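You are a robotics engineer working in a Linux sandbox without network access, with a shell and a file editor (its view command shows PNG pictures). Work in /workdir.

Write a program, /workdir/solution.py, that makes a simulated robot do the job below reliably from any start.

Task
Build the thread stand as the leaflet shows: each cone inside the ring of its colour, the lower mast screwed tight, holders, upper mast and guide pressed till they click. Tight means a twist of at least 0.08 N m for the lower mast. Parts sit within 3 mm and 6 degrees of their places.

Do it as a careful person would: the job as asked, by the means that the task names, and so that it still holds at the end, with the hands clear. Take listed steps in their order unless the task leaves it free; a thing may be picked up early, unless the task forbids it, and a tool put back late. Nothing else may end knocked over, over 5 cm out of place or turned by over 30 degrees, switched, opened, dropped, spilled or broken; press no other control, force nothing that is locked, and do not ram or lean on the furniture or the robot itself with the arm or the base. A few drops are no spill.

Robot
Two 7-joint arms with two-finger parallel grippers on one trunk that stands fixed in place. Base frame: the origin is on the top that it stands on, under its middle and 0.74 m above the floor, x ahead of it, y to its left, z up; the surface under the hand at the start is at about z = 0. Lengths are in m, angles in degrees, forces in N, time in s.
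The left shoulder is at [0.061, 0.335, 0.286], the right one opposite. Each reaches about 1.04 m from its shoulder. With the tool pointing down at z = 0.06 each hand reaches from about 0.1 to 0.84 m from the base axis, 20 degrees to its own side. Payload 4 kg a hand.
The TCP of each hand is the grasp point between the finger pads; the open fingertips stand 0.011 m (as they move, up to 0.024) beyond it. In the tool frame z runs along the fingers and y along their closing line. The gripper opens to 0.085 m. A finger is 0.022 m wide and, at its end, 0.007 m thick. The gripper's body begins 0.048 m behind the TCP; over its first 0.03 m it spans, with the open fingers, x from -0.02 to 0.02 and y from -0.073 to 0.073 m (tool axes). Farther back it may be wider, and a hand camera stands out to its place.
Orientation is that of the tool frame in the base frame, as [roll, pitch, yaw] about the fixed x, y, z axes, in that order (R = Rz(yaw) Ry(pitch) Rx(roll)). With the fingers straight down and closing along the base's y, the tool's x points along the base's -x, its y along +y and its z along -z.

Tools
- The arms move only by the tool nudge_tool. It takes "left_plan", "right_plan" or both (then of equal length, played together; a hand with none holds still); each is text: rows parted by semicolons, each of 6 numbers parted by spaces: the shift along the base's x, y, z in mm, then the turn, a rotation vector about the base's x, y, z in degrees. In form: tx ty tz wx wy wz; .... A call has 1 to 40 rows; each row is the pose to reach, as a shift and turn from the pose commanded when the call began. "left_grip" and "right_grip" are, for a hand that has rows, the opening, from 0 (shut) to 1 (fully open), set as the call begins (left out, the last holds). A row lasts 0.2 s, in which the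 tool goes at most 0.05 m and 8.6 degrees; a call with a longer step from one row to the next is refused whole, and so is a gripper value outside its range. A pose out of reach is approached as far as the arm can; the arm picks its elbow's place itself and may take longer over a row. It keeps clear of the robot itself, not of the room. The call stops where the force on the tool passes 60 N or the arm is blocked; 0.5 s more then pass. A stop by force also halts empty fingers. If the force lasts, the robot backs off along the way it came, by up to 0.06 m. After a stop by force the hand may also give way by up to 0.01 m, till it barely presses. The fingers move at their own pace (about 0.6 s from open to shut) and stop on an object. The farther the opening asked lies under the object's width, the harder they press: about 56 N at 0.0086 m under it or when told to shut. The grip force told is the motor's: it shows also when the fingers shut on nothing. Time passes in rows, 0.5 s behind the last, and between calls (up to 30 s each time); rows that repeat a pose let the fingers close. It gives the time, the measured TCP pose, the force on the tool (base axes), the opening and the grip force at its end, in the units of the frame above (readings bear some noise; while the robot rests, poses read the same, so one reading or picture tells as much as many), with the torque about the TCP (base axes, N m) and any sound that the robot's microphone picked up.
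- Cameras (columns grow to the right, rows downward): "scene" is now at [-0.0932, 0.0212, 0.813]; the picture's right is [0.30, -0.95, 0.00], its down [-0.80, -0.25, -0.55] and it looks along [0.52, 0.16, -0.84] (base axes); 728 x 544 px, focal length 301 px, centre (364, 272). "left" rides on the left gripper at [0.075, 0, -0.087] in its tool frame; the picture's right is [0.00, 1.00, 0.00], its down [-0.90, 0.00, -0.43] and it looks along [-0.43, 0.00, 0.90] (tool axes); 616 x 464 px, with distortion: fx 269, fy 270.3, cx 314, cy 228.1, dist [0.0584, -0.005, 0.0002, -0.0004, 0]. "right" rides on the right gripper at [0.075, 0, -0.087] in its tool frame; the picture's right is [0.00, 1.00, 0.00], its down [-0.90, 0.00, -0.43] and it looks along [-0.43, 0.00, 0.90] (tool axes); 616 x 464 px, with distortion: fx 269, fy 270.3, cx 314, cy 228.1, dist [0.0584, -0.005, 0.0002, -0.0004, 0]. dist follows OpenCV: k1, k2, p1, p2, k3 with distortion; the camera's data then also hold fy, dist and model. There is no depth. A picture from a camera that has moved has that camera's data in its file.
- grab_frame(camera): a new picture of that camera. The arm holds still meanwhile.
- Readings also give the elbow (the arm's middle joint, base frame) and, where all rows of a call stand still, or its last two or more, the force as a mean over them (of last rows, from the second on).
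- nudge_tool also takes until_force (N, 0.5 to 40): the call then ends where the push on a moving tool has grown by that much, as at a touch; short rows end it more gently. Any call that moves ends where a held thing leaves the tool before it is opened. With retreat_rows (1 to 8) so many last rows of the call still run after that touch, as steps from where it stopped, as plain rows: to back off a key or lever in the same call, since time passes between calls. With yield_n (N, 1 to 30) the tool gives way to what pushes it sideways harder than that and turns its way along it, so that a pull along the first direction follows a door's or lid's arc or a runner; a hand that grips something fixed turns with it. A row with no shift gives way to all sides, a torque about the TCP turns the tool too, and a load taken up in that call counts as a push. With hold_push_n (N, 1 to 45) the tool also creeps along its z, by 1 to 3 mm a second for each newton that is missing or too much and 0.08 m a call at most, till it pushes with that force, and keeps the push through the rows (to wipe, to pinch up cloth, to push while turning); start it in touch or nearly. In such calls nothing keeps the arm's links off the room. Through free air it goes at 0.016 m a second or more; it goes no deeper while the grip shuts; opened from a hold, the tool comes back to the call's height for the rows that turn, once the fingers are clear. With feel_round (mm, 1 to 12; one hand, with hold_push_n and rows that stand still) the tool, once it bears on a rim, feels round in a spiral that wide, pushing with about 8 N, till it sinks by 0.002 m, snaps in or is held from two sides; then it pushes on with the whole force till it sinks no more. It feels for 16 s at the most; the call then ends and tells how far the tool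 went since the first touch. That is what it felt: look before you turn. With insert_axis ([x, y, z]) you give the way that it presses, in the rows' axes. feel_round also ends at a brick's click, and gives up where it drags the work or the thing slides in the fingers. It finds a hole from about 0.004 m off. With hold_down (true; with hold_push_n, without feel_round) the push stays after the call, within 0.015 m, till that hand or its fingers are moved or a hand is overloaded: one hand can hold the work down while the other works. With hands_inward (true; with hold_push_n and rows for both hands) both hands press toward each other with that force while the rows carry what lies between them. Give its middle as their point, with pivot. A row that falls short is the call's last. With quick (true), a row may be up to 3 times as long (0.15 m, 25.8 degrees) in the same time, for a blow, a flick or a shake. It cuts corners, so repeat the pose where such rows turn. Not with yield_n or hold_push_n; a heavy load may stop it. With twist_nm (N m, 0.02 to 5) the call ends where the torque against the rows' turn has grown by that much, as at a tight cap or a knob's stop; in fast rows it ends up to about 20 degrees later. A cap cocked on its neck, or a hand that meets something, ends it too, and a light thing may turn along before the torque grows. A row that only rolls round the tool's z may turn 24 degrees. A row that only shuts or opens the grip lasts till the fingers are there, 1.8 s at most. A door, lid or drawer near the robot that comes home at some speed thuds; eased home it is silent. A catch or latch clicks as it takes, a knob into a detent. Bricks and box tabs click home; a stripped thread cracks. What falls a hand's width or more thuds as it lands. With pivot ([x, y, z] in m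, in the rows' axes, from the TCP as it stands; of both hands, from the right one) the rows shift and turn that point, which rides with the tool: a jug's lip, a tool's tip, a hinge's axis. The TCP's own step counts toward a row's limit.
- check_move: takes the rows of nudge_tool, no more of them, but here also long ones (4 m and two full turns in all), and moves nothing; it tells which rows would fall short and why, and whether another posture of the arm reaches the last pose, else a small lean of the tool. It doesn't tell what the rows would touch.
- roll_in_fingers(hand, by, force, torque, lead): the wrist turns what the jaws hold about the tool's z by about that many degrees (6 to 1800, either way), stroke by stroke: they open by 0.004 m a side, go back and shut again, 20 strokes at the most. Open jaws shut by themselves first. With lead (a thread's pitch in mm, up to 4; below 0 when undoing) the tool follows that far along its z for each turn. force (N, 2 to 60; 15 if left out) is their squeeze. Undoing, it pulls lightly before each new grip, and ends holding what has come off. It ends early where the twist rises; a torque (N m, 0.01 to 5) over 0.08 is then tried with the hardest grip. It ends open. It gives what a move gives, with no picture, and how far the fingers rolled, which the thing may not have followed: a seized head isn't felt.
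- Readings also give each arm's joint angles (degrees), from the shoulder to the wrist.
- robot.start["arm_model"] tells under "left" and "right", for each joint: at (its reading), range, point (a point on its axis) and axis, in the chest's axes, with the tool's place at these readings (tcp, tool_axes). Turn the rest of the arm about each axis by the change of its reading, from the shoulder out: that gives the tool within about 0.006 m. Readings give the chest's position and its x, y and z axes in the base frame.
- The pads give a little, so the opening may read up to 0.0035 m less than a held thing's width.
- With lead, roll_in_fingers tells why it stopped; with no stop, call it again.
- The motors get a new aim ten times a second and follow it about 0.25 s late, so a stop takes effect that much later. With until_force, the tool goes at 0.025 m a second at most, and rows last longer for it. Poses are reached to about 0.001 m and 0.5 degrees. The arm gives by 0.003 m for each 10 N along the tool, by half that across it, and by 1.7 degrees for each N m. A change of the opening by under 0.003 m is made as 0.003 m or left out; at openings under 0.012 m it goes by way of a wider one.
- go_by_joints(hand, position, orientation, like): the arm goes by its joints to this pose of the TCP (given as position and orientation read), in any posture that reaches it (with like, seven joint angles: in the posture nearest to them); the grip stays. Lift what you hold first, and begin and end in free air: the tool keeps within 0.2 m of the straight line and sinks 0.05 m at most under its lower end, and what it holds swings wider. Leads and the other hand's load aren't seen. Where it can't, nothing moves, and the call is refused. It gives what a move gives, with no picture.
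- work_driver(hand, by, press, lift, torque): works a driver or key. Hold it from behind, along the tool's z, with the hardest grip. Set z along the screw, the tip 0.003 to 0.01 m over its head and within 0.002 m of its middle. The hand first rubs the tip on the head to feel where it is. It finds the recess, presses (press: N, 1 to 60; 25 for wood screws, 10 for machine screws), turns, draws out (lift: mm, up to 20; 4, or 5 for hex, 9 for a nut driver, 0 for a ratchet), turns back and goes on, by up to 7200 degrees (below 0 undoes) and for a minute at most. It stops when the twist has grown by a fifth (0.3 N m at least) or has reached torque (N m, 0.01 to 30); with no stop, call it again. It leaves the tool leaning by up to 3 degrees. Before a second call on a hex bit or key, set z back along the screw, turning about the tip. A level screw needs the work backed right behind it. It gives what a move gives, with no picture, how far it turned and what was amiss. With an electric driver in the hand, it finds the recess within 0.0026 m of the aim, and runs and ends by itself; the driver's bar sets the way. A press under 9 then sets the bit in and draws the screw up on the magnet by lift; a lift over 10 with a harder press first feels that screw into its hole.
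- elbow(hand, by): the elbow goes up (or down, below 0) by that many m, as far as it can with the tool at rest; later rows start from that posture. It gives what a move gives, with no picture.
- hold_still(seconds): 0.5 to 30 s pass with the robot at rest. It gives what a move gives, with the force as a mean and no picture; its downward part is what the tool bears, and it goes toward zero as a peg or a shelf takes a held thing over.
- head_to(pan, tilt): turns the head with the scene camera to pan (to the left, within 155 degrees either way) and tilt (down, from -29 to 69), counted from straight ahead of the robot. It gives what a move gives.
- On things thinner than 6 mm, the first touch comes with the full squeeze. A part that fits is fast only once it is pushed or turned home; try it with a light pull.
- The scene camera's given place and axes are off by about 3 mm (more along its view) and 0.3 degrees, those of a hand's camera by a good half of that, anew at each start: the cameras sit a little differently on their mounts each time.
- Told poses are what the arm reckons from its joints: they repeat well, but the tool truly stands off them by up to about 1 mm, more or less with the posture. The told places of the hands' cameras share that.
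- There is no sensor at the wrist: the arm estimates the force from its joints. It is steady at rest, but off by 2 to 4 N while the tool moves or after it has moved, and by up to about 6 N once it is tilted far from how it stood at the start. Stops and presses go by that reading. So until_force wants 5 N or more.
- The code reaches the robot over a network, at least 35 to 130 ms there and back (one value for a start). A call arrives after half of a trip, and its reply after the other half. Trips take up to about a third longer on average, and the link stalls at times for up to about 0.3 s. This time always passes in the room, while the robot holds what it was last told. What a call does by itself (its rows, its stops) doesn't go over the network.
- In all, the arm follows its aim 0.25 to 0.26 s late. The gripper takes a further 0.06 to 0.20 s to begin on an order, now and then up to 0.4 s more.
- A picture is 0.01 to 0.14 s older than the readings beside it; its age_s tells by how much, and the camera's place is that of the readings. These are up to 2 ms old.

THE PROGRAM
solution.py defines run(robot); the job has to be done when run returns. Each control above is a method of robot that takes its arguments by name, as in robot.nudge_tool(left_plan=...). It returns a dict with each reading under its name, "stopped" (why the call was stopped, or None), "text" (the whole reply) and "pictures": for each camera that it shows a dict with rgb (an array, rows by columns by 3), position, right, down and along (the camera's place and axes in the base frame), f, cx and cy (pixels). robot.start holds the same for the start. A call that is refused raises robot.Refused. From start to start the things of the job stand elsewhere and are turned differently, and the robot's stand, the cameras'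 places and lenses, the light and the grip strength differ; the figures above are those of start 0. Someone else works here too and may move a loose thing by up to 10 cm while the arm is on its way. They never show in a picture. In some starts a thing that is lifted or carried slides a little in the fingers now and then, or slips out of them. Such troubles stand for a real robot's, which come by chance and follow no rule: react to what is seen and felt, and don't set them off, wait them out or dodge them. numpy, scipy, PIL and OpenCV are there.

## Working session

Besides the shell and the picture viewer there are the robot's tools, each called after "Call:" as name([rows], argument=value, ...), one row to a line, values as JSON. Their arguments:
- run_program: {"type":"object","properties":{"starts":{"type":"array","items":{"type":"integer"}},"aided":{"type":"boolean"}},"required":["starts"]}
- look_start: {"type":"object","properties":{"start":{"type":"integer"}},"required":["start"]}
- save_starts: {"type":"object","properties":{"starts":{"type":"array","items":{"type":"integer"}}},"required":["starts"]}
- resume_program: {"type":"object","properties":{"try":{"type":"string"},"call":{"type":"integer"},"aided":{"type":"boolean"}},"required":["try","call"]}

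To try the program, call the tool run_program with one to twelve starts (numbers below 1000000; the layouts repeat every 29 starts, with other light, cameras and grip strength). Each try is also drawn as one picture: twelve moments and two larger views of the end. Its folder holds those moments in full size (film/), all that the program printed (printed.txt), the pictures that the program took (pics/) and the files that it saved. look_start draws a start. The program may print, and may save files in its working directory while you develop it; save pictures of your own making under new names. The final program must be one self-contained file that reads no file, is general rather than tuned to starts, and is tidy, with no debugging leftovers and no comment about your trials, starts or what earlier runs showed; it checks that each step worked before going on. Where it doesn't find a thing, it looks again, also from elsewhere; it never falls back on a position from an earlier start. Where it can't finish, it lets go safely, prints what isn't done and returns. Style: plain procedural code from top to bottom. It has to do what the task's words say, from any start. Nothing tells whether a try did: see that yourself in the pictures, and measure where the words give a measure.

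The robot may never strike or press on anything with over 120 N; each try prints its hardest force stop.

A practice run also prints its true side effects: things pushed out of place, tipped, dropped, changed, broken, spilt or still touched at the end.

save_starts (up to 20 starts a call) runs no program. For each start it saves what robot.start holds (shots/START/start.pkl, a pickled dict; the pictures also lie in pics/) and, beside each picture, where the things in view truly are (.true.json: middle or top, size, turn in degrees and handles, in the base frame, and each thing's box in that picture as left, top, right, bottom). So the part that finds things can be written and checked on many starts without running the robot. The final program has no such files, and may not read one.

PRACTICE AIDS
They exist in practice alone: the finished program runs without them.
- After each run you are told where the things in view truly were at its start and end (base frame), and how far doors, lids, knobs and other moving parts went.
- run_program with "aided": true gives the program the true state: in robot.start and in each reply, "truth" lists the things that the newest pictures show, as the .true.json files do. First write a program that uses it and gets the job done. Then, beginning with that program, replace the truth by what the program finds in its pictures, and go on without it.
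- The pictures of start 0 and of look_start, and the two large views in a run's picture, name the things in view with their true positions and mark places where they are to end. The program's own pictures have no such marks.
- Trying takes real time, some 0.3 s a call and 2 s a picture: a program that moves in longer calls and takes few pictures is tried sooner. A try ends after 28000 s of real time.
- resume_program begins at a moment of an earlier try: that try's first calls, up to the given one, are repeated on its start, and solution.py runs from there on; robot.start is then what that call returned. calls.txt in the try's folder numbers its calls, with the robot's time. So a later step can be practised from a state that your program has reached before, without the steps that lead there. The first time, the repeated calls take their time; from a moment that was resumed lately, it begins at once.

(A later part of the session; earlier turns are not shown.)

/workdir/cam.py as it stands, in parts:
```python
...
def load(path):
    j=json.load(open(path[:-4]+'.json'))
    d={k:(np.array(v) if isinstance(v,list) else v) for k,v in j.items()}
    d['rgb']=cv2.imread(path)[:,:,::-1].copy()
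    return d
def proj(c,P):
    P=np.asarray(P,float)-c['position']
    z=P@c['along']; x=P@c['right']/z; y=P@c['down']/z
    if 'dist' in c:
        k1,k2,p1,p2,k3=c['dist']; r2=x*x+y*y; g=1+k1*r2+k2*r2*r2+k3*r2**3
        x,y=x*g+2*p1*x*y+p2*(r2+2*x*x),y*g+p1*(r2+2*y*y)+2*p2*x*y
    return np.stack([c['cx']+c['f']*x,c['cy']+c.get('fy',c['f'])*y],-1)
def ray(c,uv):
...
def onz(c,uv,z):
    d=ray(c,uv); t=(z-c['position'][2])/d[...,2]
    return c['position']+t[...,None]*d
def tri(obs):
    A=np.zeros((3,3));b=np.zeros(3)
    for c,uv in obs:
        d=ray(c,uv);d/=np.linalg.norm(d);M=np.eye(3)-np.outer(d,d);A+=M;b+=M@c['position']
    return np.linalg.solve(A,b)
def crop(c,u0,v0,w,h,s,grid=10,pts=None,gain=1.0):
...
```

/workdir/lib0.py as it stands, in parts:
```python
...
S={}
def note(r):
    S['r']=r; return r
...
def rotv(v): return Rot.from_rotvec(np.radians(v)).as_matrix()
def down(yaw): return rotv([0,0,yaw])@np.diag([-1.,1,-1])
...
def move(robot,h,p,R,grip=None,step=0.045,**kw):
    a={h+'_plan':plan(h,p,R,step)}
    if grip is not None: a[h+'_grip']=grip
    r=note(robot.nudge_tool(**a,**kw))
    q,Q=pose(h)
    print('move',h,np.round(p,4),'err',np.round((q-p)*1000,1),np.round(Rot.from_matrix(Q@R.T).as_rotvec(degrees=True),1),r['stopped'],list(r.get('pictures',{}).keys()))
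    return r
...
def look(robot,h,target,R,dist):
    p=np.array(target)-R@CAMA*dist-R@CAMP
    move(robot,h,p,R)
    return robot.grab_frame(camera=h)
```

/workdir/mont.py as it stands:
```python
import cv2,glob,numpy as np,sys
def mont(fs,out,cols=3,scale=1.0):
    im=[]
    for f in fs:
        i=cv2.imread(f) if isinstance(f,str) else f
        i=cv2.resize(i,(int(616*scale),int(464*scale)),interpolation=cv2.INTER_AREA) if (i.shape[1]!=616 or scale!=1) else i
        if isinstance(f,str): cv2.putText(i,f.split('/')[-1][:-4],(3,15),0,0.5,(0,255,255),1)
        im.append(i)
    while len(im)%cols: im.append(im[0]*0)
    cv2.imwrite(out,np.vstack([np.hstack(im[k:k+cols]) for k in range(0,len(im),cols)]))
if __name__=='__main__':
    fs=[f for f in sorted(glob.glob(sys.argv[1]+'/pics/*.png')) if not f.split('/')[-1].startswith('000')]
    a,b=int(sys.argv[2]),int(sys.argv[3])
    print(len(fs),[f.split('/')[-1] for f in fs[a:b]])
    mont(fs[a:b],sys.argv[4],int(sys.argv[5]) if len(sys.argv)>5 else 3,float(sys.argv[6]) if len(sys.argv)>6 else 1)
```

View /workdir/tmp/a.jpg

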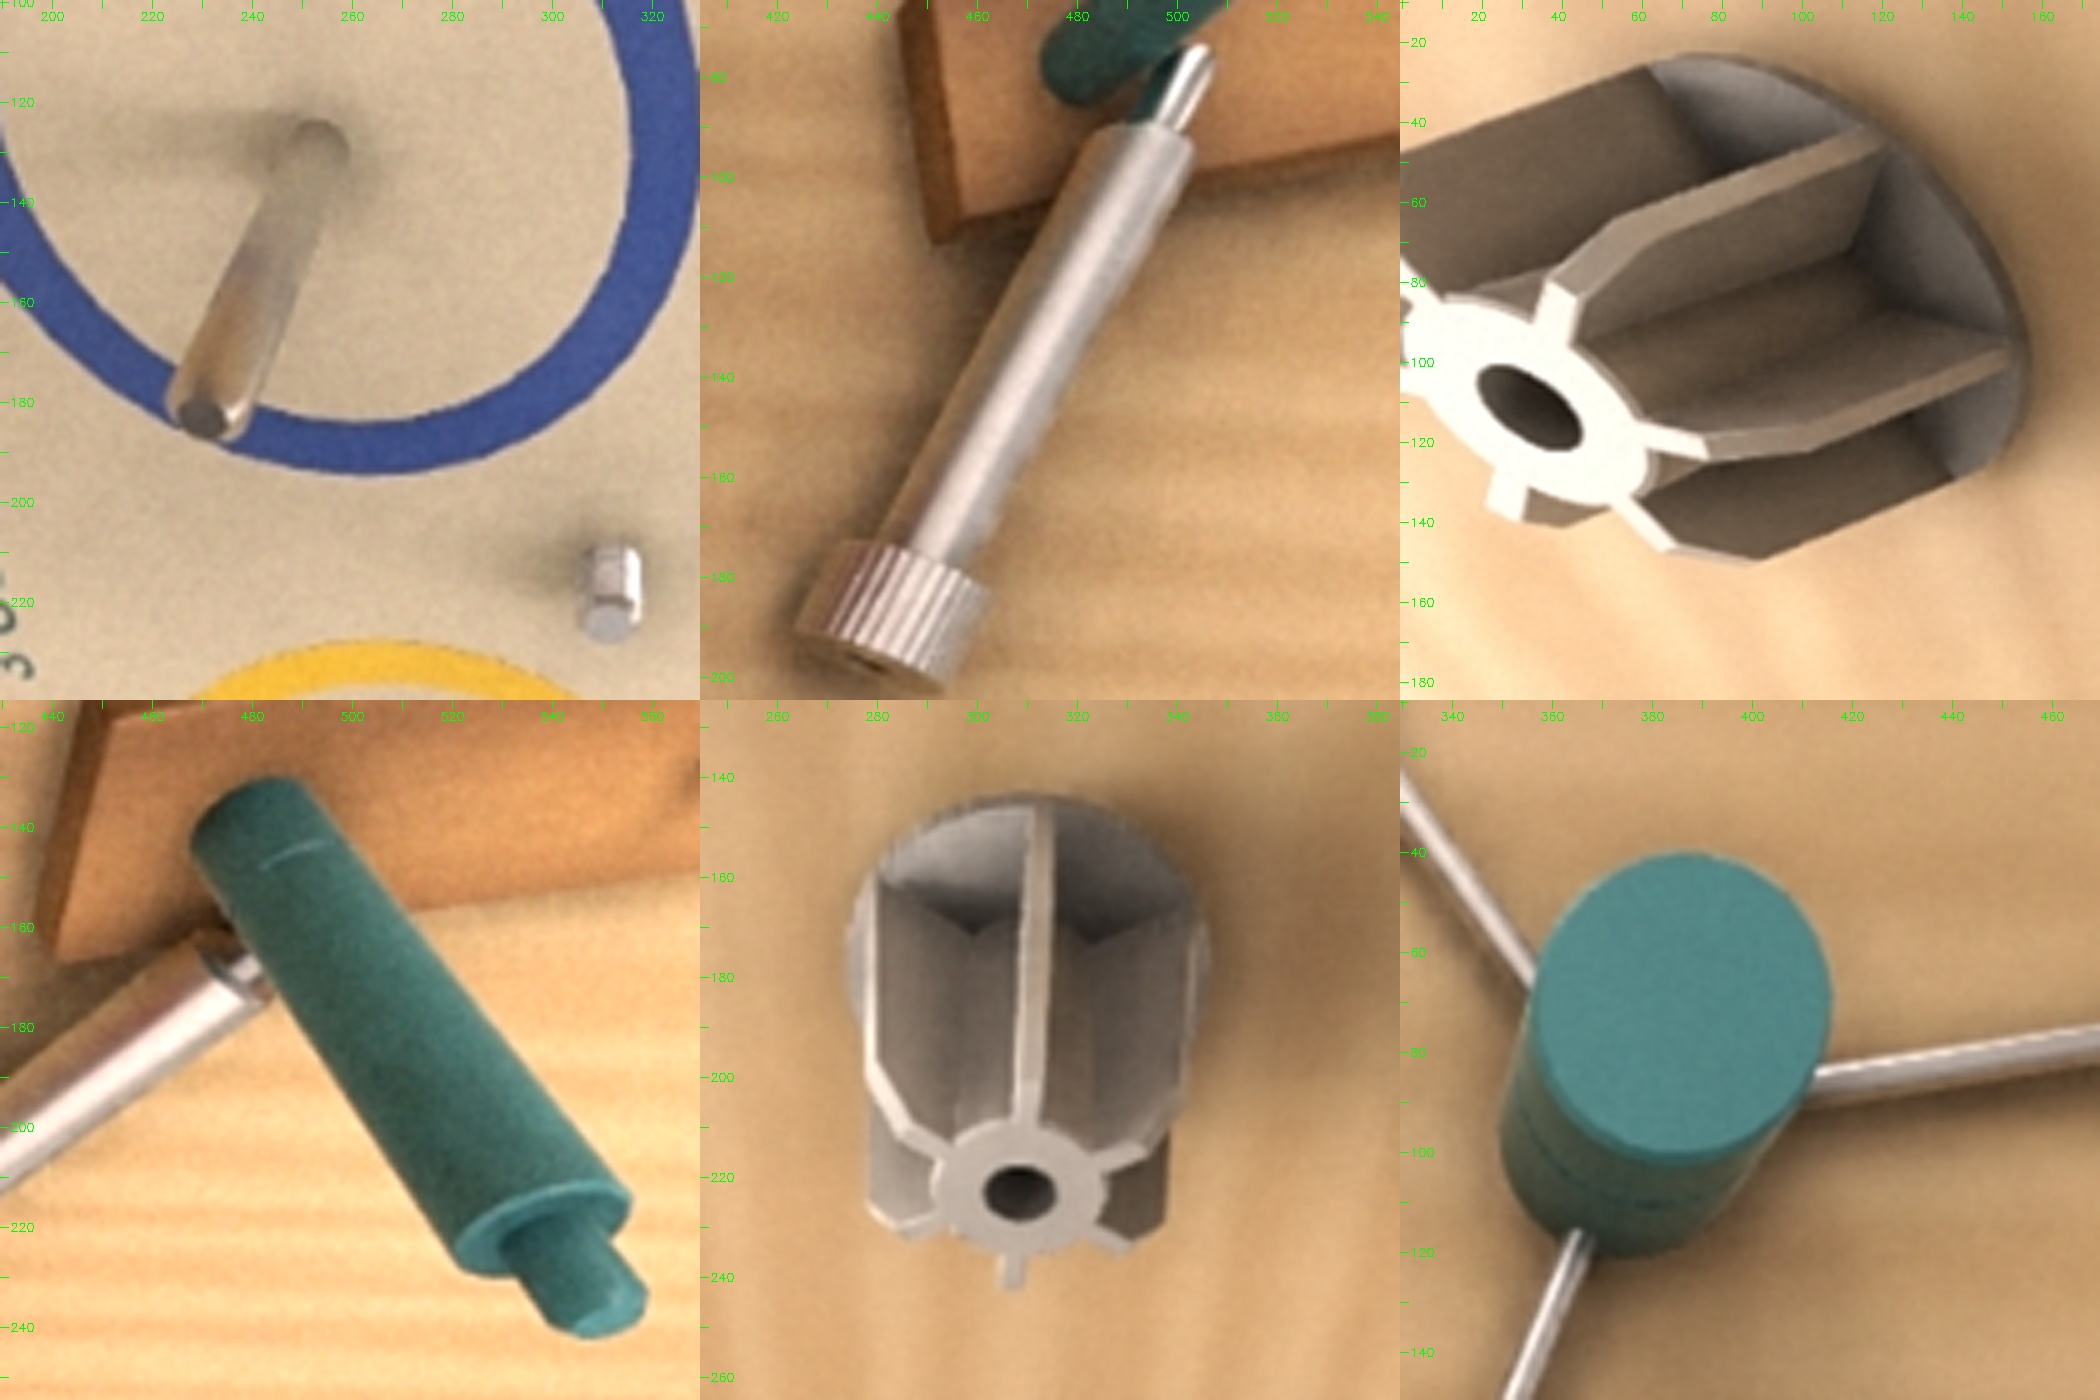

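View /workdir/tmp/b.jpg

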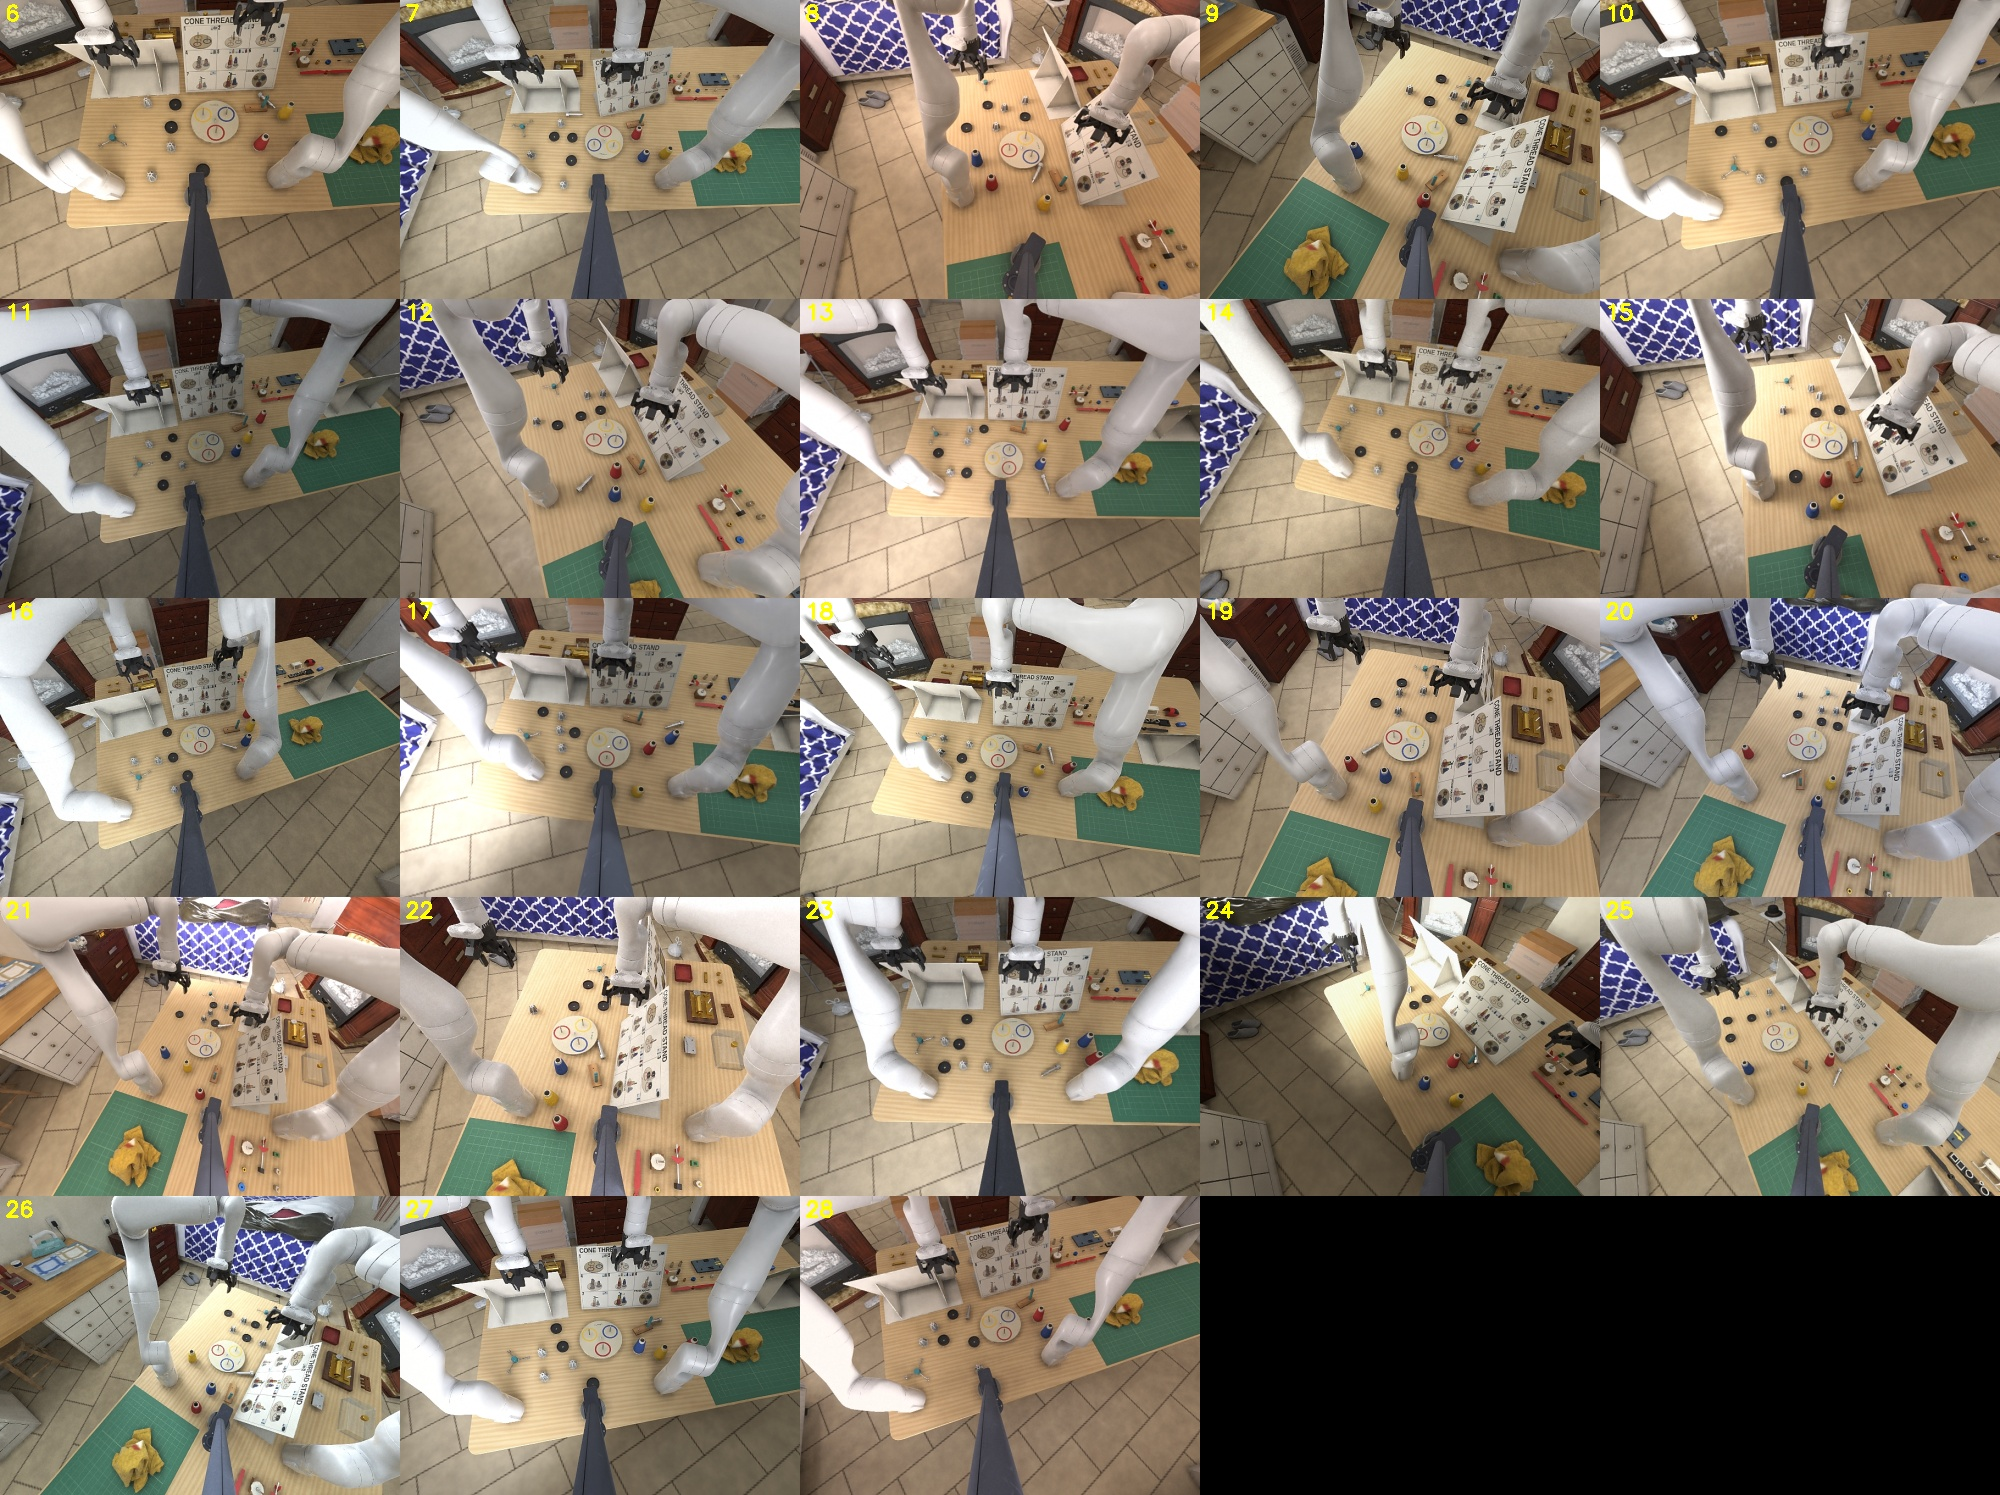

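```bash
cd /workdir; cat > meas.py <<'E'
from cam import *
from scipy.optimize import least_squares
from scipy.ndimage import map_coordinates,gaussian_filter
from scipy.spatial.transform import Rotation as Rot
P='runs/005_start3/pics/'
V=[load(P+f) for f in ['036_right.png','041_right.png','046_right.png','050_right.png']]
def adj(c,q):
    d=dict(c);M=np.stack([c['right'],c['down'],c['along']],1)
    U,_,Vt=np.linalg.svd(M);M=U@Vt
    d['position']=c['position']+M@q[:3];M=M@Rot.from_rotvec(q[3:6]).as_matrix()
    d['right'],d['down'],d['along']=M.T
    return d
def edges(c,pts,nrm,reach=4):
    t=np.arange(-reach,reach+.01,.25)
    uv=pts[:,None]+t[None,:,None]*nrm[:,None]
    im=gaussian_filter(c['rgb'].astype(float),(0.6,0.6,0))
    s=np.stack([map_coordinates(im[...,k],[uv[...,1],uv[...,0]],order=1,mode='nearest') for k in range(3)],-1)
    g=np.linalg.norm(s[:,4:]-s[:,:-4],axis=-1);k=g.argmax(1)
    w=np.clip(g-0.5*g.max(1,keepdims=True),0,None); off=(w*t[2:-2]).sum(1)/(w.sum(1)+1e-9)
    ok=(pts[:,0]>5)&(pts[:,0]<610)&(pts[:,1]>5)&(pts[:,1]<262+40*(abs(pts[:,0]-314)<80))&(g.max(1)>10)
    return pts+off[:,None]*nrm,ok
a=np.linspace(0,2*np.pi,90,endpoint=False);U=np.stack([np.cos(a),np.sin(a),0*a],1)
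def circles(x):
    bx,by,yaw,z,Rr,ro,ri=x[:7];out=[]
    for k in range(3):
        c=np.array([bx+Rr*np.cos(yaw+k*2*np.pi/3),by+Rr*np.sin(yaw+k*2*np.pi/3),z])
        out+=[c+ro*U,c+ri*U]
    return out
x=np.r_[0.283,-0.137,np.radians(179),0.012,0.059,0.039,0.032,np.zeros(6),0,0]
for it in range(6):
    E=[]
    for c in V:
        cc=adj(c,x[7:13]);e=[]
        for C in circles(x):
            p=proj(cc,C)+x[13:15];t=np.roll(p,-1,0)-np.roll(p,1,0);n=np.stack([t[:,1],-t[:,0]],1);n/=np.linalg.norm(n,axis=1)[:,None]
            q,ok=edges(c,p,n,5 if it<3 else 2.5);e.append((q,n,ok))
        E.append(e)
    def res(x):
        r=[]
        for c,e in zip(V,E):
            cc=adj(c,x[7:13])
            for C,(q,n,ok) in zip(circles(x),e): r.append((((proj(cc,C)+x[13:15]-q)*n).sum(1))[ok])
        return np.r_[np.concatenate(r),x[7:10]/0.0015,x[10:13]/0.003,x[13:15]/0.1]
    s=least_squares(res,x,loss='soft_l1',f_scale=0.3,x_scale=1e-3);x=s.x
    print(np.round(x[:7],5),np.round(x[7:13]*1000,2),x[13:],np.median(abs(s.fun)))
np.save('tmp/qR.npy',x[7:13])
V=[adj(c,x[7:13]) for c in V]
print('spindle blue top',tri([(V[1],[230,183]),(V[3],[602,134]),(V[2],[555,149])]))
print('stud top',tri([(V[0],[312.8,226]),(V[1],[311.3,224]),(V[2],[586,123])]))
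for c in V[:1]:
    for uv in ([166.5,225],[459.5,225],[313,78],[313,372.5]): print(np.linalg.norm(onz(c,uv,x[3])[:2]-x[:2]))
E
python3 meas.py
```

```text
[ 0.28388 -0.13732  3.11877  0.01567  0.0598   0.03873  0.03135] [-0.3   0.71 -0.86 -1.58  0.8   1.09] [-0.03240995 -0.25422416] 0.17639623890584233
[ 0.284   -0.13738  3.11804  0.016    0.05986  0.03877  0.03135] [-0.41  0.99 -1.13 -1.4  -1.1   1.88] [-0.64714069 -0.02508264] 0.12117347214168207
[ 0.284   -0.13738  3.11802  0.01601  0.05986  0.03877  0.03135] [-0.43  1.05 -1.12 -1.12 -1.09  1.94] [-0.68206956 -0.0223254 ] 0.12481744544018589
[ 0.28399 -0.1374   3.11809  0.01598  0.05987  0.03877  0.03135] [-0.34  0.9  -1.17 -1.84 -1.21  1.76] [-0.55877789 -0.03338263] 0.12084290554262297
[ 0.28399 -0.1374   3.11809  0.01598  0.05987  0.03877  0.03135] [-0.34  0.9  -1.17 -1.84 -1.21  1.76] [-0.55892845 -0.03319635] 0.12159587982688655
[ 0.28399 -0.1374   3.11809  0.01598  0.05987  0.03877  0.03135] [-0.34  0.9  -1.17 -1.84 -1.21  1.76] [-0.55893296 -0.0331986 ] 0.1215896153462104
spindle blue top [ 0.31276835 -0.18958699  0.06527912]
stud top [ 0.28423188 -0.13764703  0.02758728]
0.10452389737895218
0.10454468402309545
0.10408457773386273
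0.1050383003258288
```

```bash
cd /workdir; cat > meas2.py <<'E'
from cam import *
exec(open('meas.py').read().split('V=[')[0]); exec('def adj'+open('meas.py').read().split('def adj')[1].split('def edges')[0])
q=np.load('tmp/qR.npy')
L=lambda n:load(P+n+'_left.png'); R=lambda n:adj(load(P+n+'_right.png'),q)
def rz(c,uv,xy,az):
    # intersection of the ray with the vertical half plane through xy at azimuth az
    n=np.array([-np.sin(az),np.cos(az),0]);d=ray(c,uv);t=((np.r_[xy,0]-c['position'])@n)/(d@n);p=c['position']+t*d
    return np.round([np.linalg.norm(p[:2]-xy)*1000,p[2]*1000],1)
c=L('019')
ctr=onz(c,[308.5,223.2],0.04);print('holder top',ctr)
print('hole r',np.linalg.norm(onz(c,[301.3,223.2],.04)-ctr),'hub',np.linalg.norm(onz(c,[290.8,223.2],.04)-ctr),'rib top',np.linalg.norm(onz(c,[284.7,210],.04)-ctr),np.linalg.norm(onz(c,[333,214],.04)-ctr))
ctr2=onz(c,[31,109],0.04);print(ctr2)
tip=onz(c,[72.5,117.5],.04);az=np.arctan2(*(tip-ctr2)[1::-1]);print(np.degrees(az))
for uv in ([72.5,117.5],[100,115.5],[150,97]): print('rib',rz(c,uv,ctr2[:2],az))
tip=onz(c,[39.5,81.5],.04);az=np.arctan2(*(tip-ctr2)[1::-1]);print(np.degrees(az))
for uv in ([39.5,81.5],[57,66],[118.5,43]): print('rib',rz(c,uv,ctr2[:2],az))
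print('rib thick',np.linalg.norm(onz(c,[36,80],.04)-onz(c,[43.5,83.5],.04)))
c=L('024');ctr=onz(c,[313,230],0.003);print('cup',ctr,[np.linalg.norm(onz(c,uv,.012)-onz(c,[313,230],.012)) for uv in ([245.5,230],[251,230],[381.5,230],[375.5,230])],np.linalg.norm(onz(c,[305.5,230],.003)-ctr))
print('cup hole',tri([(L('024'),[313,230]),(L('014'),[206.5,84])]), tri([(L('024'),[70,281.5]),(L('029'),[313.5,225])]))
print('upper top',tri([(R('060'),[549,235]),(R('050'),[313,208.5]),(R('046'),[300,184.5])]))
c=R('060');xy=np.array([.3365,-.346])
for z in (0.012,0.013,0.024,0.086,0.088,0.09,0.096,0.098): print(z,proj(c,np.r_[xy,z]))
c=R('055');print('cone blue top',[np.linalg.norm(onz(c,uv,.1)-onz(c,[312.3,227.5],.1)) for uv in ([293,227.5],[288.3,227.5])])
print('mast tip',tri([(R('055'),[505,75]),(R('046'),[317.5,204.5])]),'mast foot',tri([(R('055'),[438,197]),(R('046'),[266,315])]))
c=L('004');ctr=onz(c,[386.5,70],.022);print('guide',ctr,np.linalg.norm(onz(c,[416,70],.022)-ctr))
e=tri([(L('004'),[330.5,204]),(L('009'),[362,148.5]),(L('014'),[535,83.5])]);print('eye',e,np.linalg.norm((e-ctr)[:2]),np.degrees(np.arctan2(*(e-ctr)[1::-1])),np.linalg.norm(onz(c,[346.5,204],e[2])-e))
a=np.linspace(0,2*np.pi,40);U=np.stack([np.cos(a),np.sin(a),0*a],1)
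def ov(c,xy,prof): return np.vstack([proj(c,np.r_[xy,z]+r*U) for r,z in prof])
ims=[]
c=R('060');ims.append(crop(c,430,115,140,140,5,gain=1.5,pts=ov(c,[.3365,-.346],[(.0075,.012),(.0075,.088),(.003,.098),(.004,.096)])))
cone=[(.026,0),(.0255,.008),(.019,.08),(.0145,.085),(.013,.1),(.0105,.1)]
ims.append(crop(c,230,120,175,175,4,gain=1.5,pts=ov(c,[.3615,-.461],cone)))
c=R('046');ims.append(crop(c,40,140,175,175,4,gain=1.5,pts=ov(c,[.3615,-.461],cone)))
c=L('024');ims.append(crop(c,225,143,175,175,4,gain=1.8))
c=L('029');ims.append(crop(c,225,143,175,175,4,gain=1.8))
c=R('055');ims.append(crop(c,255,0,175,175,4,gain=1.5,pts=ov(c,[.3615,-.461],cone)))
cv2.imwrite('tmp/a.jpg',np.vstack([np.hstack(ims[:3]),np.hstack(ims[3:])]))
E
python3 meas2.py
```

```text
holder top [0.23395331 0.14353191 0.04      ]
hole r 0.003212501517406466 hub 0.007897120114203222 rib top 0.012398994278055856 0.01186987727584215
[0.14631853 0.18951419 0.04      ]
-11.226864889845206
rib [11.3 40. ]
rib [16.2 34.4]
rib [20.3  7.3]
45.65547760801115
rib [11.1 40. ]
rib [15.5 34.5]
rib [19.3  3.1]
rib thick 0.0017486646811839908
cup [0.31864661 0.12827807 0.003     ] [np.float64(0.028288102987573446), np.float64(0.025998841227203782), np.float64(0.02873631971488525), np.float64(0.026234196730467625)] 0.0034068636118715074
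cup hole [0.31858206 0.12836254 0.00249153] [0.34032984 0.02242032 0.00317279]
upper top [ 0.3373417  -0.3466096   0.09547977]
0.012 [480.55954143 139.01853697]
0.013 [481.13827759 139.83982756]
0.024 [487.79244075 149.25134765]
0.086 [539.03689242 219.94935707]
0.088 [541.23509866 222.91914366]
0.09 [543.4796252 225.946833 ]
0.096 [550.50675535 235.396267  ]
0.098 [552.95254161 238.67494806]
cone blue top [np.float64(0.009408707083811236), np.float64(0.011698114243810972)]
mast tip [ 0.34288706 -0.33731034  0.02307562] mast foot [ 0.43248807 -0.38056682  0.01735683]
guide [0.28877977 0.37187155 0.022     ] 0.012455406062954507
eye [0.32923733 0.35613588 0.00426135] 0.0434099719150899 -21.25316889858447 0.014914520104920807
```

View /workdir/tmp/a.jpg

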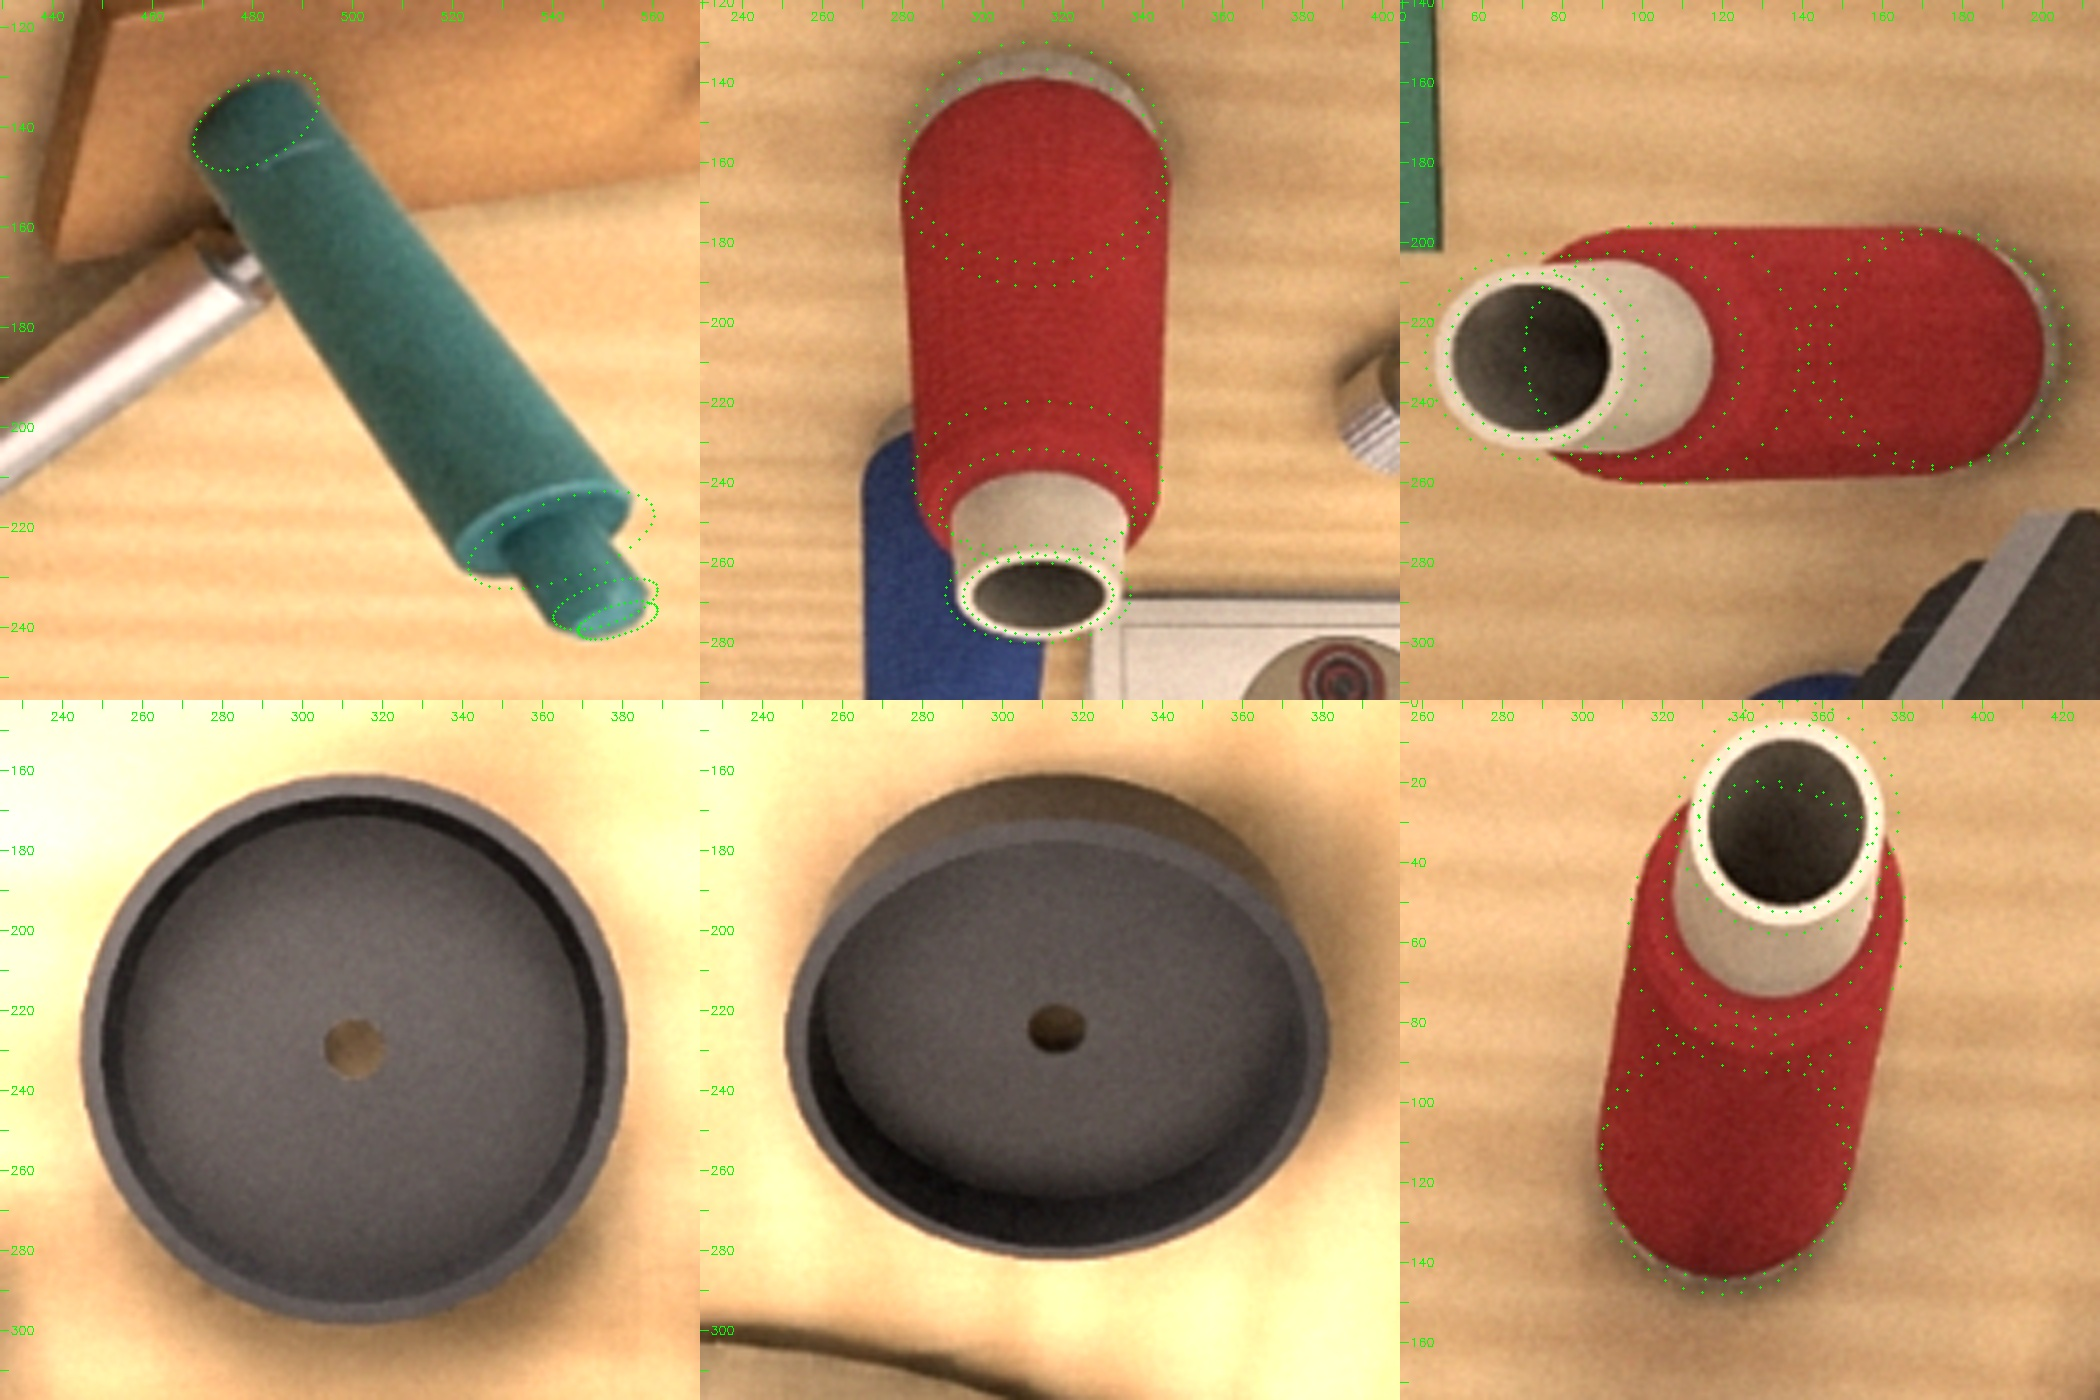

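```bash
cd /workdir; cat > main0.py <<'E'
import time
def run(robot):
    note(robot.start)
    move(robot,'left',[0.35,0.12,0.25],down(0))
    R=rotv([0,0,90])@rotv([0,-65,0])@down(0)
    t=time.time()
    r=robot.check_move(right_plan='0 0 -100 0 0 0;-300 0 -100 0 0 0;-420 150 -250 0 0 0;0 0 0 0 0 170;0 0 0 0 0 340')
    print(time.time()-t,r)
    r=robot.check_move(right_plan='0 0 -100 0 0 0;0 0 0 0 0 -100;0 0 0 0 0 -200')
    print(time.time()-t,r)
    r=robot.check_move(right_plan='0 0 -100 0 0 0;0 300 -100 0 0 0;600 0 -100 0 0 0')
    print(time.time()-t,r)
    move(robot,'right',[0.35,-0.2,0.3],down(90))
    look(robot,'right',[0.32,0.12,0.33],R,0.3)
    move(robot,'left',[0.35,0.12,0.25],down(90))
    robot.grab_frame(camera='right')
    move(robot,'left',[0.35,0.12,0.25],down(90),grip=0.0)
    robot.grab_frame(camera='right')
    robot.grab_frame(camera='left')
    move(robot,'left',[0.35,0.12,0.25],down(90),grip=0.3)
    robot.grab_frame(camera='right')
    robot.grab_frame(camera='left')
    for k in range(4):
        move(robot,'left',[0.351,0.12,0.25],down(90))
    for k in range(4):
        move(robot,'left',[0.351,0.125,0.24],down(90))
    for k in range(3):
        r=note(robot.hold_still(seconds=0.5)); print(r['left_position'],r['left_orientation'],r['left_force'])
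    for k in range(8):
        r=note(robot.nudge_tool(left_plan='0.2 0 0 0 0 0')); print(r['left_position'],r['left_orientation'],r['left_force'])
    for k in range(8):
        r=note(robot.nudge_tool(left_plan='0 0 0 0.1 0 0')); print(r['left_position'],r['left_orientation'],r['left_force'])
    move(robot,'left',[0.35,0.3,0.3],down(0))
    move(robot,'right',[0.35,-0.1,0.3],down(150))
    R=rotv([0,0,170])@rotv([0,-40,0])@down(0)
    look(robot,'right',[0.0,0,0.15],R,0.4)
    print(S['r']['text'])
    print(time.time()-t)
E
cat lib0.py main0.py > solution.py
```

```text
(no output)
```

Call:
run_program(starts=[3])

```text
start 3: the program ran to its end; ended at 39 s after 46 calls; force stops 0; side effects: none; picture: runs/006_start3/film.png
truly, at the start (base frame, m): thread stand base middle [0.283, -0.137, 0.034], turned -91.0 degrees; cone cup middle [0.319, 0.129, 0.006], turned -60.0 degrees; red thread cone middle [0.361, -0.461, 0.05], turned 55.0 degrees; cone cup middle [0.133, 0.045, 0.006], turned -134.0 degrees; blue thread cone middle [0.453, -0.479, 0.05], turned 29.0 degrees; cone cup middle [0.341, 0.023, 0.006], turned -104.0 degrees; yellow thread cone middle [0.159, -0.365, 0.05], turned -85.0 degrees; cone holder middle [0.235, 0.143, 0.02], turned -155.0 degrees; cone holder middle [0.146, 0.189, 0.02], turned 107.0 degrees; cone holder middle [0.407, 0.211, 0.02], turned -49.0 degrees; lower mast middle [0.385, -0.358, 0.016], turned -102.0 degrees; upper mast middle [0.336, -0.346, 0.055], turned -80.0 degrees; thread guide middle [0.357, 0.342, 0.011], turned 70.0 degrees; music box leaflet middle [0.586, 0.215, 0.133], turned 90.0 degrees; thread stand leaflet middle [0.615, -0.232, 0.133], turned -90.0 degrees; peg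 block middle [0.332, -0.318, 0.011], turned -80.0 degrees
truly, at the end (base frame, m): thread stand base middle [0.283, -0.137, 0.034], turned -91.0 degrees; cone cup middle [0.319, 0.129, 0.006], turned -60.0 degrees; red thread cone middle [0.361, -0.461, 0.05], turned 55.0 degrees; cone cup middle [0.133, 0.045, 0.006], turned -134.0 degrees; cone cup middle [0.341, 0.023, 0.006], turned -104.0 degrees; yellow thread cone middle [0.159, -0.365, 0.05], turned -85.0 degrees; cone holder middle [0.235, 0.143, 0.02], turned -155.0 degrees; cone holder middle [0.146, 0.189, 0.02], turned 107.0 degrees; cone holder middle [0.407, 0.211, 0.02], turned -49.0 degrees; lower mast middle [0.385, -0.358, 0.016], turned -102.0 degrees; upper mast middle [0.336, -0.346, 0.055], turned -80.0 degrees; thread guide middle [0.357, 0.342, 0.011], turned 70.0 degrees; music box leaflet middle [0.586, 0.215, 0.133], turned 90.0 degrees; thread stand leaflet middle [0.615, -0.232, 0.133], turned -90.0 degrees; peg block middle [0.332, -0.318, 0.011], turned -80.0 degrees
] [0.1 0.  0.1] None []
move left [0.351 0.125 0.24 ] err [ 0.3  0.1 -0.1] [0.1 0.  0.1] None []
[0.3513, 0.1251, 0.2399] [180.0, 0.1, -89.9] [-1.3, 0.6, 0.6]
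[0.3513, 0.1251, 0.2399] [180.0, 0.1, -89.9] [-1.3, 0.6, 0.6]
[0.3514, 0.1251, 0.2399] [180.0, 0.1, -89.9] [-1.3, 0.5, 0.7]
[0.3513, 0.1251, 0.2399] [180.0, 0.1, -89.9] [-1.3, 0.6, 0.6]
[0.3513, 0.1251, 0.2399] [180.0, 0.1, -89.9] [-1.3, 0.6, 0.5]
[0.3514, 0.1251, 0.2399] [180.0, 0.1, -89.9] [-1.4, 0.6, 0.6]
[0.3513, 0.1251, 0.2399] [180.0, 0.1, -89.9] [-1.3, 0.6, 0.6]
[0.3524, 0.1252, 0.24] [180.0, 0.1, -89.9] [-1.5, 1.0, 1.4]
[0.3519, 0.1251, 0.2401] [180.0, 0.1, -89.9] [-1.4, 1.0, 1.2]
[0.3519, 0.1251, 0.2401] [180.0, 0.1, -89.9] [-1.5, 1.0, 1.4]
[0.3531, 0.1249, 0.2401] [180.0, 0.1, -89.9] [-1.4, 1.9, 0.5]
[0.353, 0.1249, 0.24] [180.0, 0.1, -89.9] [-1.4, 1.8, 0.6]
[0.353, 0.1249, 0.2401] [180.0, 0.1, -89.9] [-1.4, 1.9, 0.5]
[0.353, 0.1249, 0.24] [180.0, 0.1, -89.9] [-1.5, 1.9, 0.5]
[0.353, 0.1249, 0.2399] [180.0, 0.5, -90.3] [0.5, -0.8, 0.7]
[0.353, 0.1249, 0.2401] [180.0, 0.4, -90.2] [0.5, -1.3, 0.9]
[0.353, 0.1249, 0.2401] [180.0, 0.4, -90.2] [0.4, -1.2, 0.9]
[0.353, 0.1249, 0.24] [180.0, 0.4, -90.2] [0.6, -1.3, 0.8]
[0.3531, 0.1248, 0.24] [-179.9, 0.9, -90.2] [0.2, -1.1, 0.2]
move left [0.35 0.3  0.3 ] err [-0.2  0.4  0.3] [-0.2  0.1  0.2] None []
move right [ 0.35 -0.1   0.3 ] err [-20.2  19.3  35.9] [ 36.1  20.6 -32.9] None []
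move right [ 0.2468 -0.0435  0.2977] err [ 82.  -37.4  38.5] [  7.   -5.4 -57. ] None []
time_s: 39.4
left_position: [0.3496, 0.2999, 0.2999]
left_orientation: [-180.0, -0.1, -179.7]
left_force: [-1.4, 0.5, -0.7]
left_wrist_torque: [-0.06, -0.13, -0.1]
left_gripper_width: 0.0259
left_finger_force: 0.0
left_joint angles: [-2.4, -0.8, -7.9, 108.8, -0.2, 72.1, 174.3]
left_elbow: [0.0529, 0.3347, 0.7069]
right_position: [0.3288, -0.0809, 0.3362]
right_orientation: [-168.9, 39.6, -60.0]
right_force: [-0.6, 0.4, 0.2]
right_wrist_torque: [-0.12, -0.17, -0.04]
right_gripper_width: 0.0852
right_finger_force: 0.0
right_joint angles: [-1.3, 90.4, -163.7, 110.4, 67.7, 117.4, 175.6]
right_elbow: [0.4799, -0.3569, 0.2849]
right hand out of reach, approached as far as the arm can: row 1 (row 1: joint 6, 7 at its end (1 is at the shoulder); short by 0.011 m and 7.0 degrees)
right joints allow a turn about the tool's z of: [360.0, 0.0]
chest position: [-0.0001, 0.0001, 0.2859]
chest axes: [[1.0, 0.0, 0.0], [0.0, 1.0, 0.0], [0.0, 0.0, 1.0]]
head pan, tilt: [-3.1, 68.2]
40.5731258392334
```

```bash
cd /workdir; head -32 runs/006_start3/printed.txt | cut -c1-900; python3 mont.py runs/006_start3 0 9 tmp/a.jpg 3 1
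```

```text
move left [0.35 0.12 0.25] err [-0.3  0.3 -0.1] [ 0.1 -0.  -0.1] None []
0.5123434066772461 {'stopped': None, 'text': "right hand would fall short: row 3, 4, 5 (row 3: the arm would meet the robot's body; short by 0.061 m and 0.0 degrees; another posture of the arm reaches the last pose)", 'right hand would fall short': "row 3, 4, 5 (row 3: the arm would meet the robot's body; short by 0.061 m and 0.0 degrees; another posture of the arm reaches the last pose)", 'pictures': {}}
0.6383275985717773 {'stopped': None, 'text': 'every row is in reach', 'every row is in reach': '', 'pictures': {}}
1.0420618057250977 {'stopped': None, 'text': 'right hand would fall short: row 2, 3 (row 2: the arm would meet the other arm; short by 0.054 m and 0.0 degrees; no clear posture reaches the last pose from here)', 'right hand would fall short': 'row 2, 3 (row 2: the arm would meet the other arm; short by 0.054 m and 0.0 degrees; no clear posture reaches the last pose from here)', 'pictures': {}}
move right [ 0.35 -0.2   0.3 ] err [ 0.1 -0.3 -0.4] [-0.   0.2  0.1] None []
move right [ 0.32   -0.0695  0.3588] err [-0.2  0.5  0.6] [ 0.   0.  -0.3] None []
move left [0.35 0.12 0.25] err [-0.1 -0.3 -0.2] [0.1 0.  0.2] None []
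move left [0.35 0.12 0.25] err [-0.1 -0.4 -0.2] [ 0.1 -0.  -0.4] None []
move left [0.35 0.12 0.25] err [0.3 0.6 0.8] [0.1 0.  0.1] None []
move left [0.351 0.12  0.25 ] err [ 0.2 -0.1 -0.4] [-0.4 -0.   0.1] None []
move left [0.351 0.12  0.25 ] err [-1.1 -0.4 -0.3] [0.1 0.  0.2] None []
move left [0.351 0.12  0.25 ] err [0.7 0.1 0.3] [ 0.1 -0.  -0.4] None []
move left [0.351 0.12  0.25 ] err [ 0.2 -0.2 -0.1] [0.1 0.  0.1] None []
move left [0.351 0.125 0.24 ] err [-0.2  0.1  0.2] [0.1 0.  0.1] None []
move left [0.351 0.125 0.24 ] err [-0.4  0.3 -0.2] [-0.4 -0.   0.1] None []
move left [0.351 0.125 0.24 ] err [0.3 0.  0.1] [0.1 0.  0.1] None []
move left [0.351 0.125 0.24 ] err [ 0.3  0.1 -0.1] [0.1 0.  0.1] None []
[0.3513, 0.1251, 0.2399] [180.0, 0.1, -89.9] [-1.3, 0.6, 0.6]
[0.3513, 0.1251, 0.2399] [180.0, 0.1, -89.9] [-1.3, 0.6, 0.6]
[0.3514, 0.1251, 0.2399] [180.0, 0.1, -89.9] [-1.3, 0.5, 0.7]
[0.3513, 0.1251, 0.2399] [180.0, 0.1, -89.9] [-1.3, 0.6, 0.6]
[0.3513, 0.1251, 0.2399] [180.0, 0.1, -89.9] [-1.3, 0.6, 0.5]
[0.3514, 0.1251, 0.2399] [180.0, 0.1, -89.9] [-1.4, 0.6, 0.6]
[0.3513, 0.1251, 0.2399] [180.0, 0.1, -89.9] [-1.3, 0.6, 0.6]
[0.3524, 0.1252, 0.24] [180.0, 0.1, -89.9] [-1.5, 1.0, 1.4]
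[0.3519, 0.1251, 0.2401] [180.0, 0.1, -89.9] [-1.4, 1.0, 1.2]
[0.3519, 0.1251, 0.2401] [180.0, 0.1, -89.9] [-1.5, 1.0, 1.4]
[0.3531, 0.1249, 0.2401] [180.0, 0.1, -89.9] [-1.4, 1.9, 0.5]
[0.353, 0.1249, 0.24] [180.0, 0.1, -89.9] [-1.4, 1.8, 0.6]
[0.353, 0.1249, 0.2401] [180.0, 0.1, -89.9] [-1.4, 1.9, 0.5]
[0.353, 0.1249, 0.24] [180.0, 0.1, -89.9] [-1.5, 1.9, 0.5]
[0.353, 0.1249, 0.2399] [180.0, 0.5, -90.3] [0.5, -0.8, 0.7]
7 ['008_right.png', '010_right.png', '012_right.png', '013_left.png', '016_right.png', '017_left.png', '053_right.png']
```

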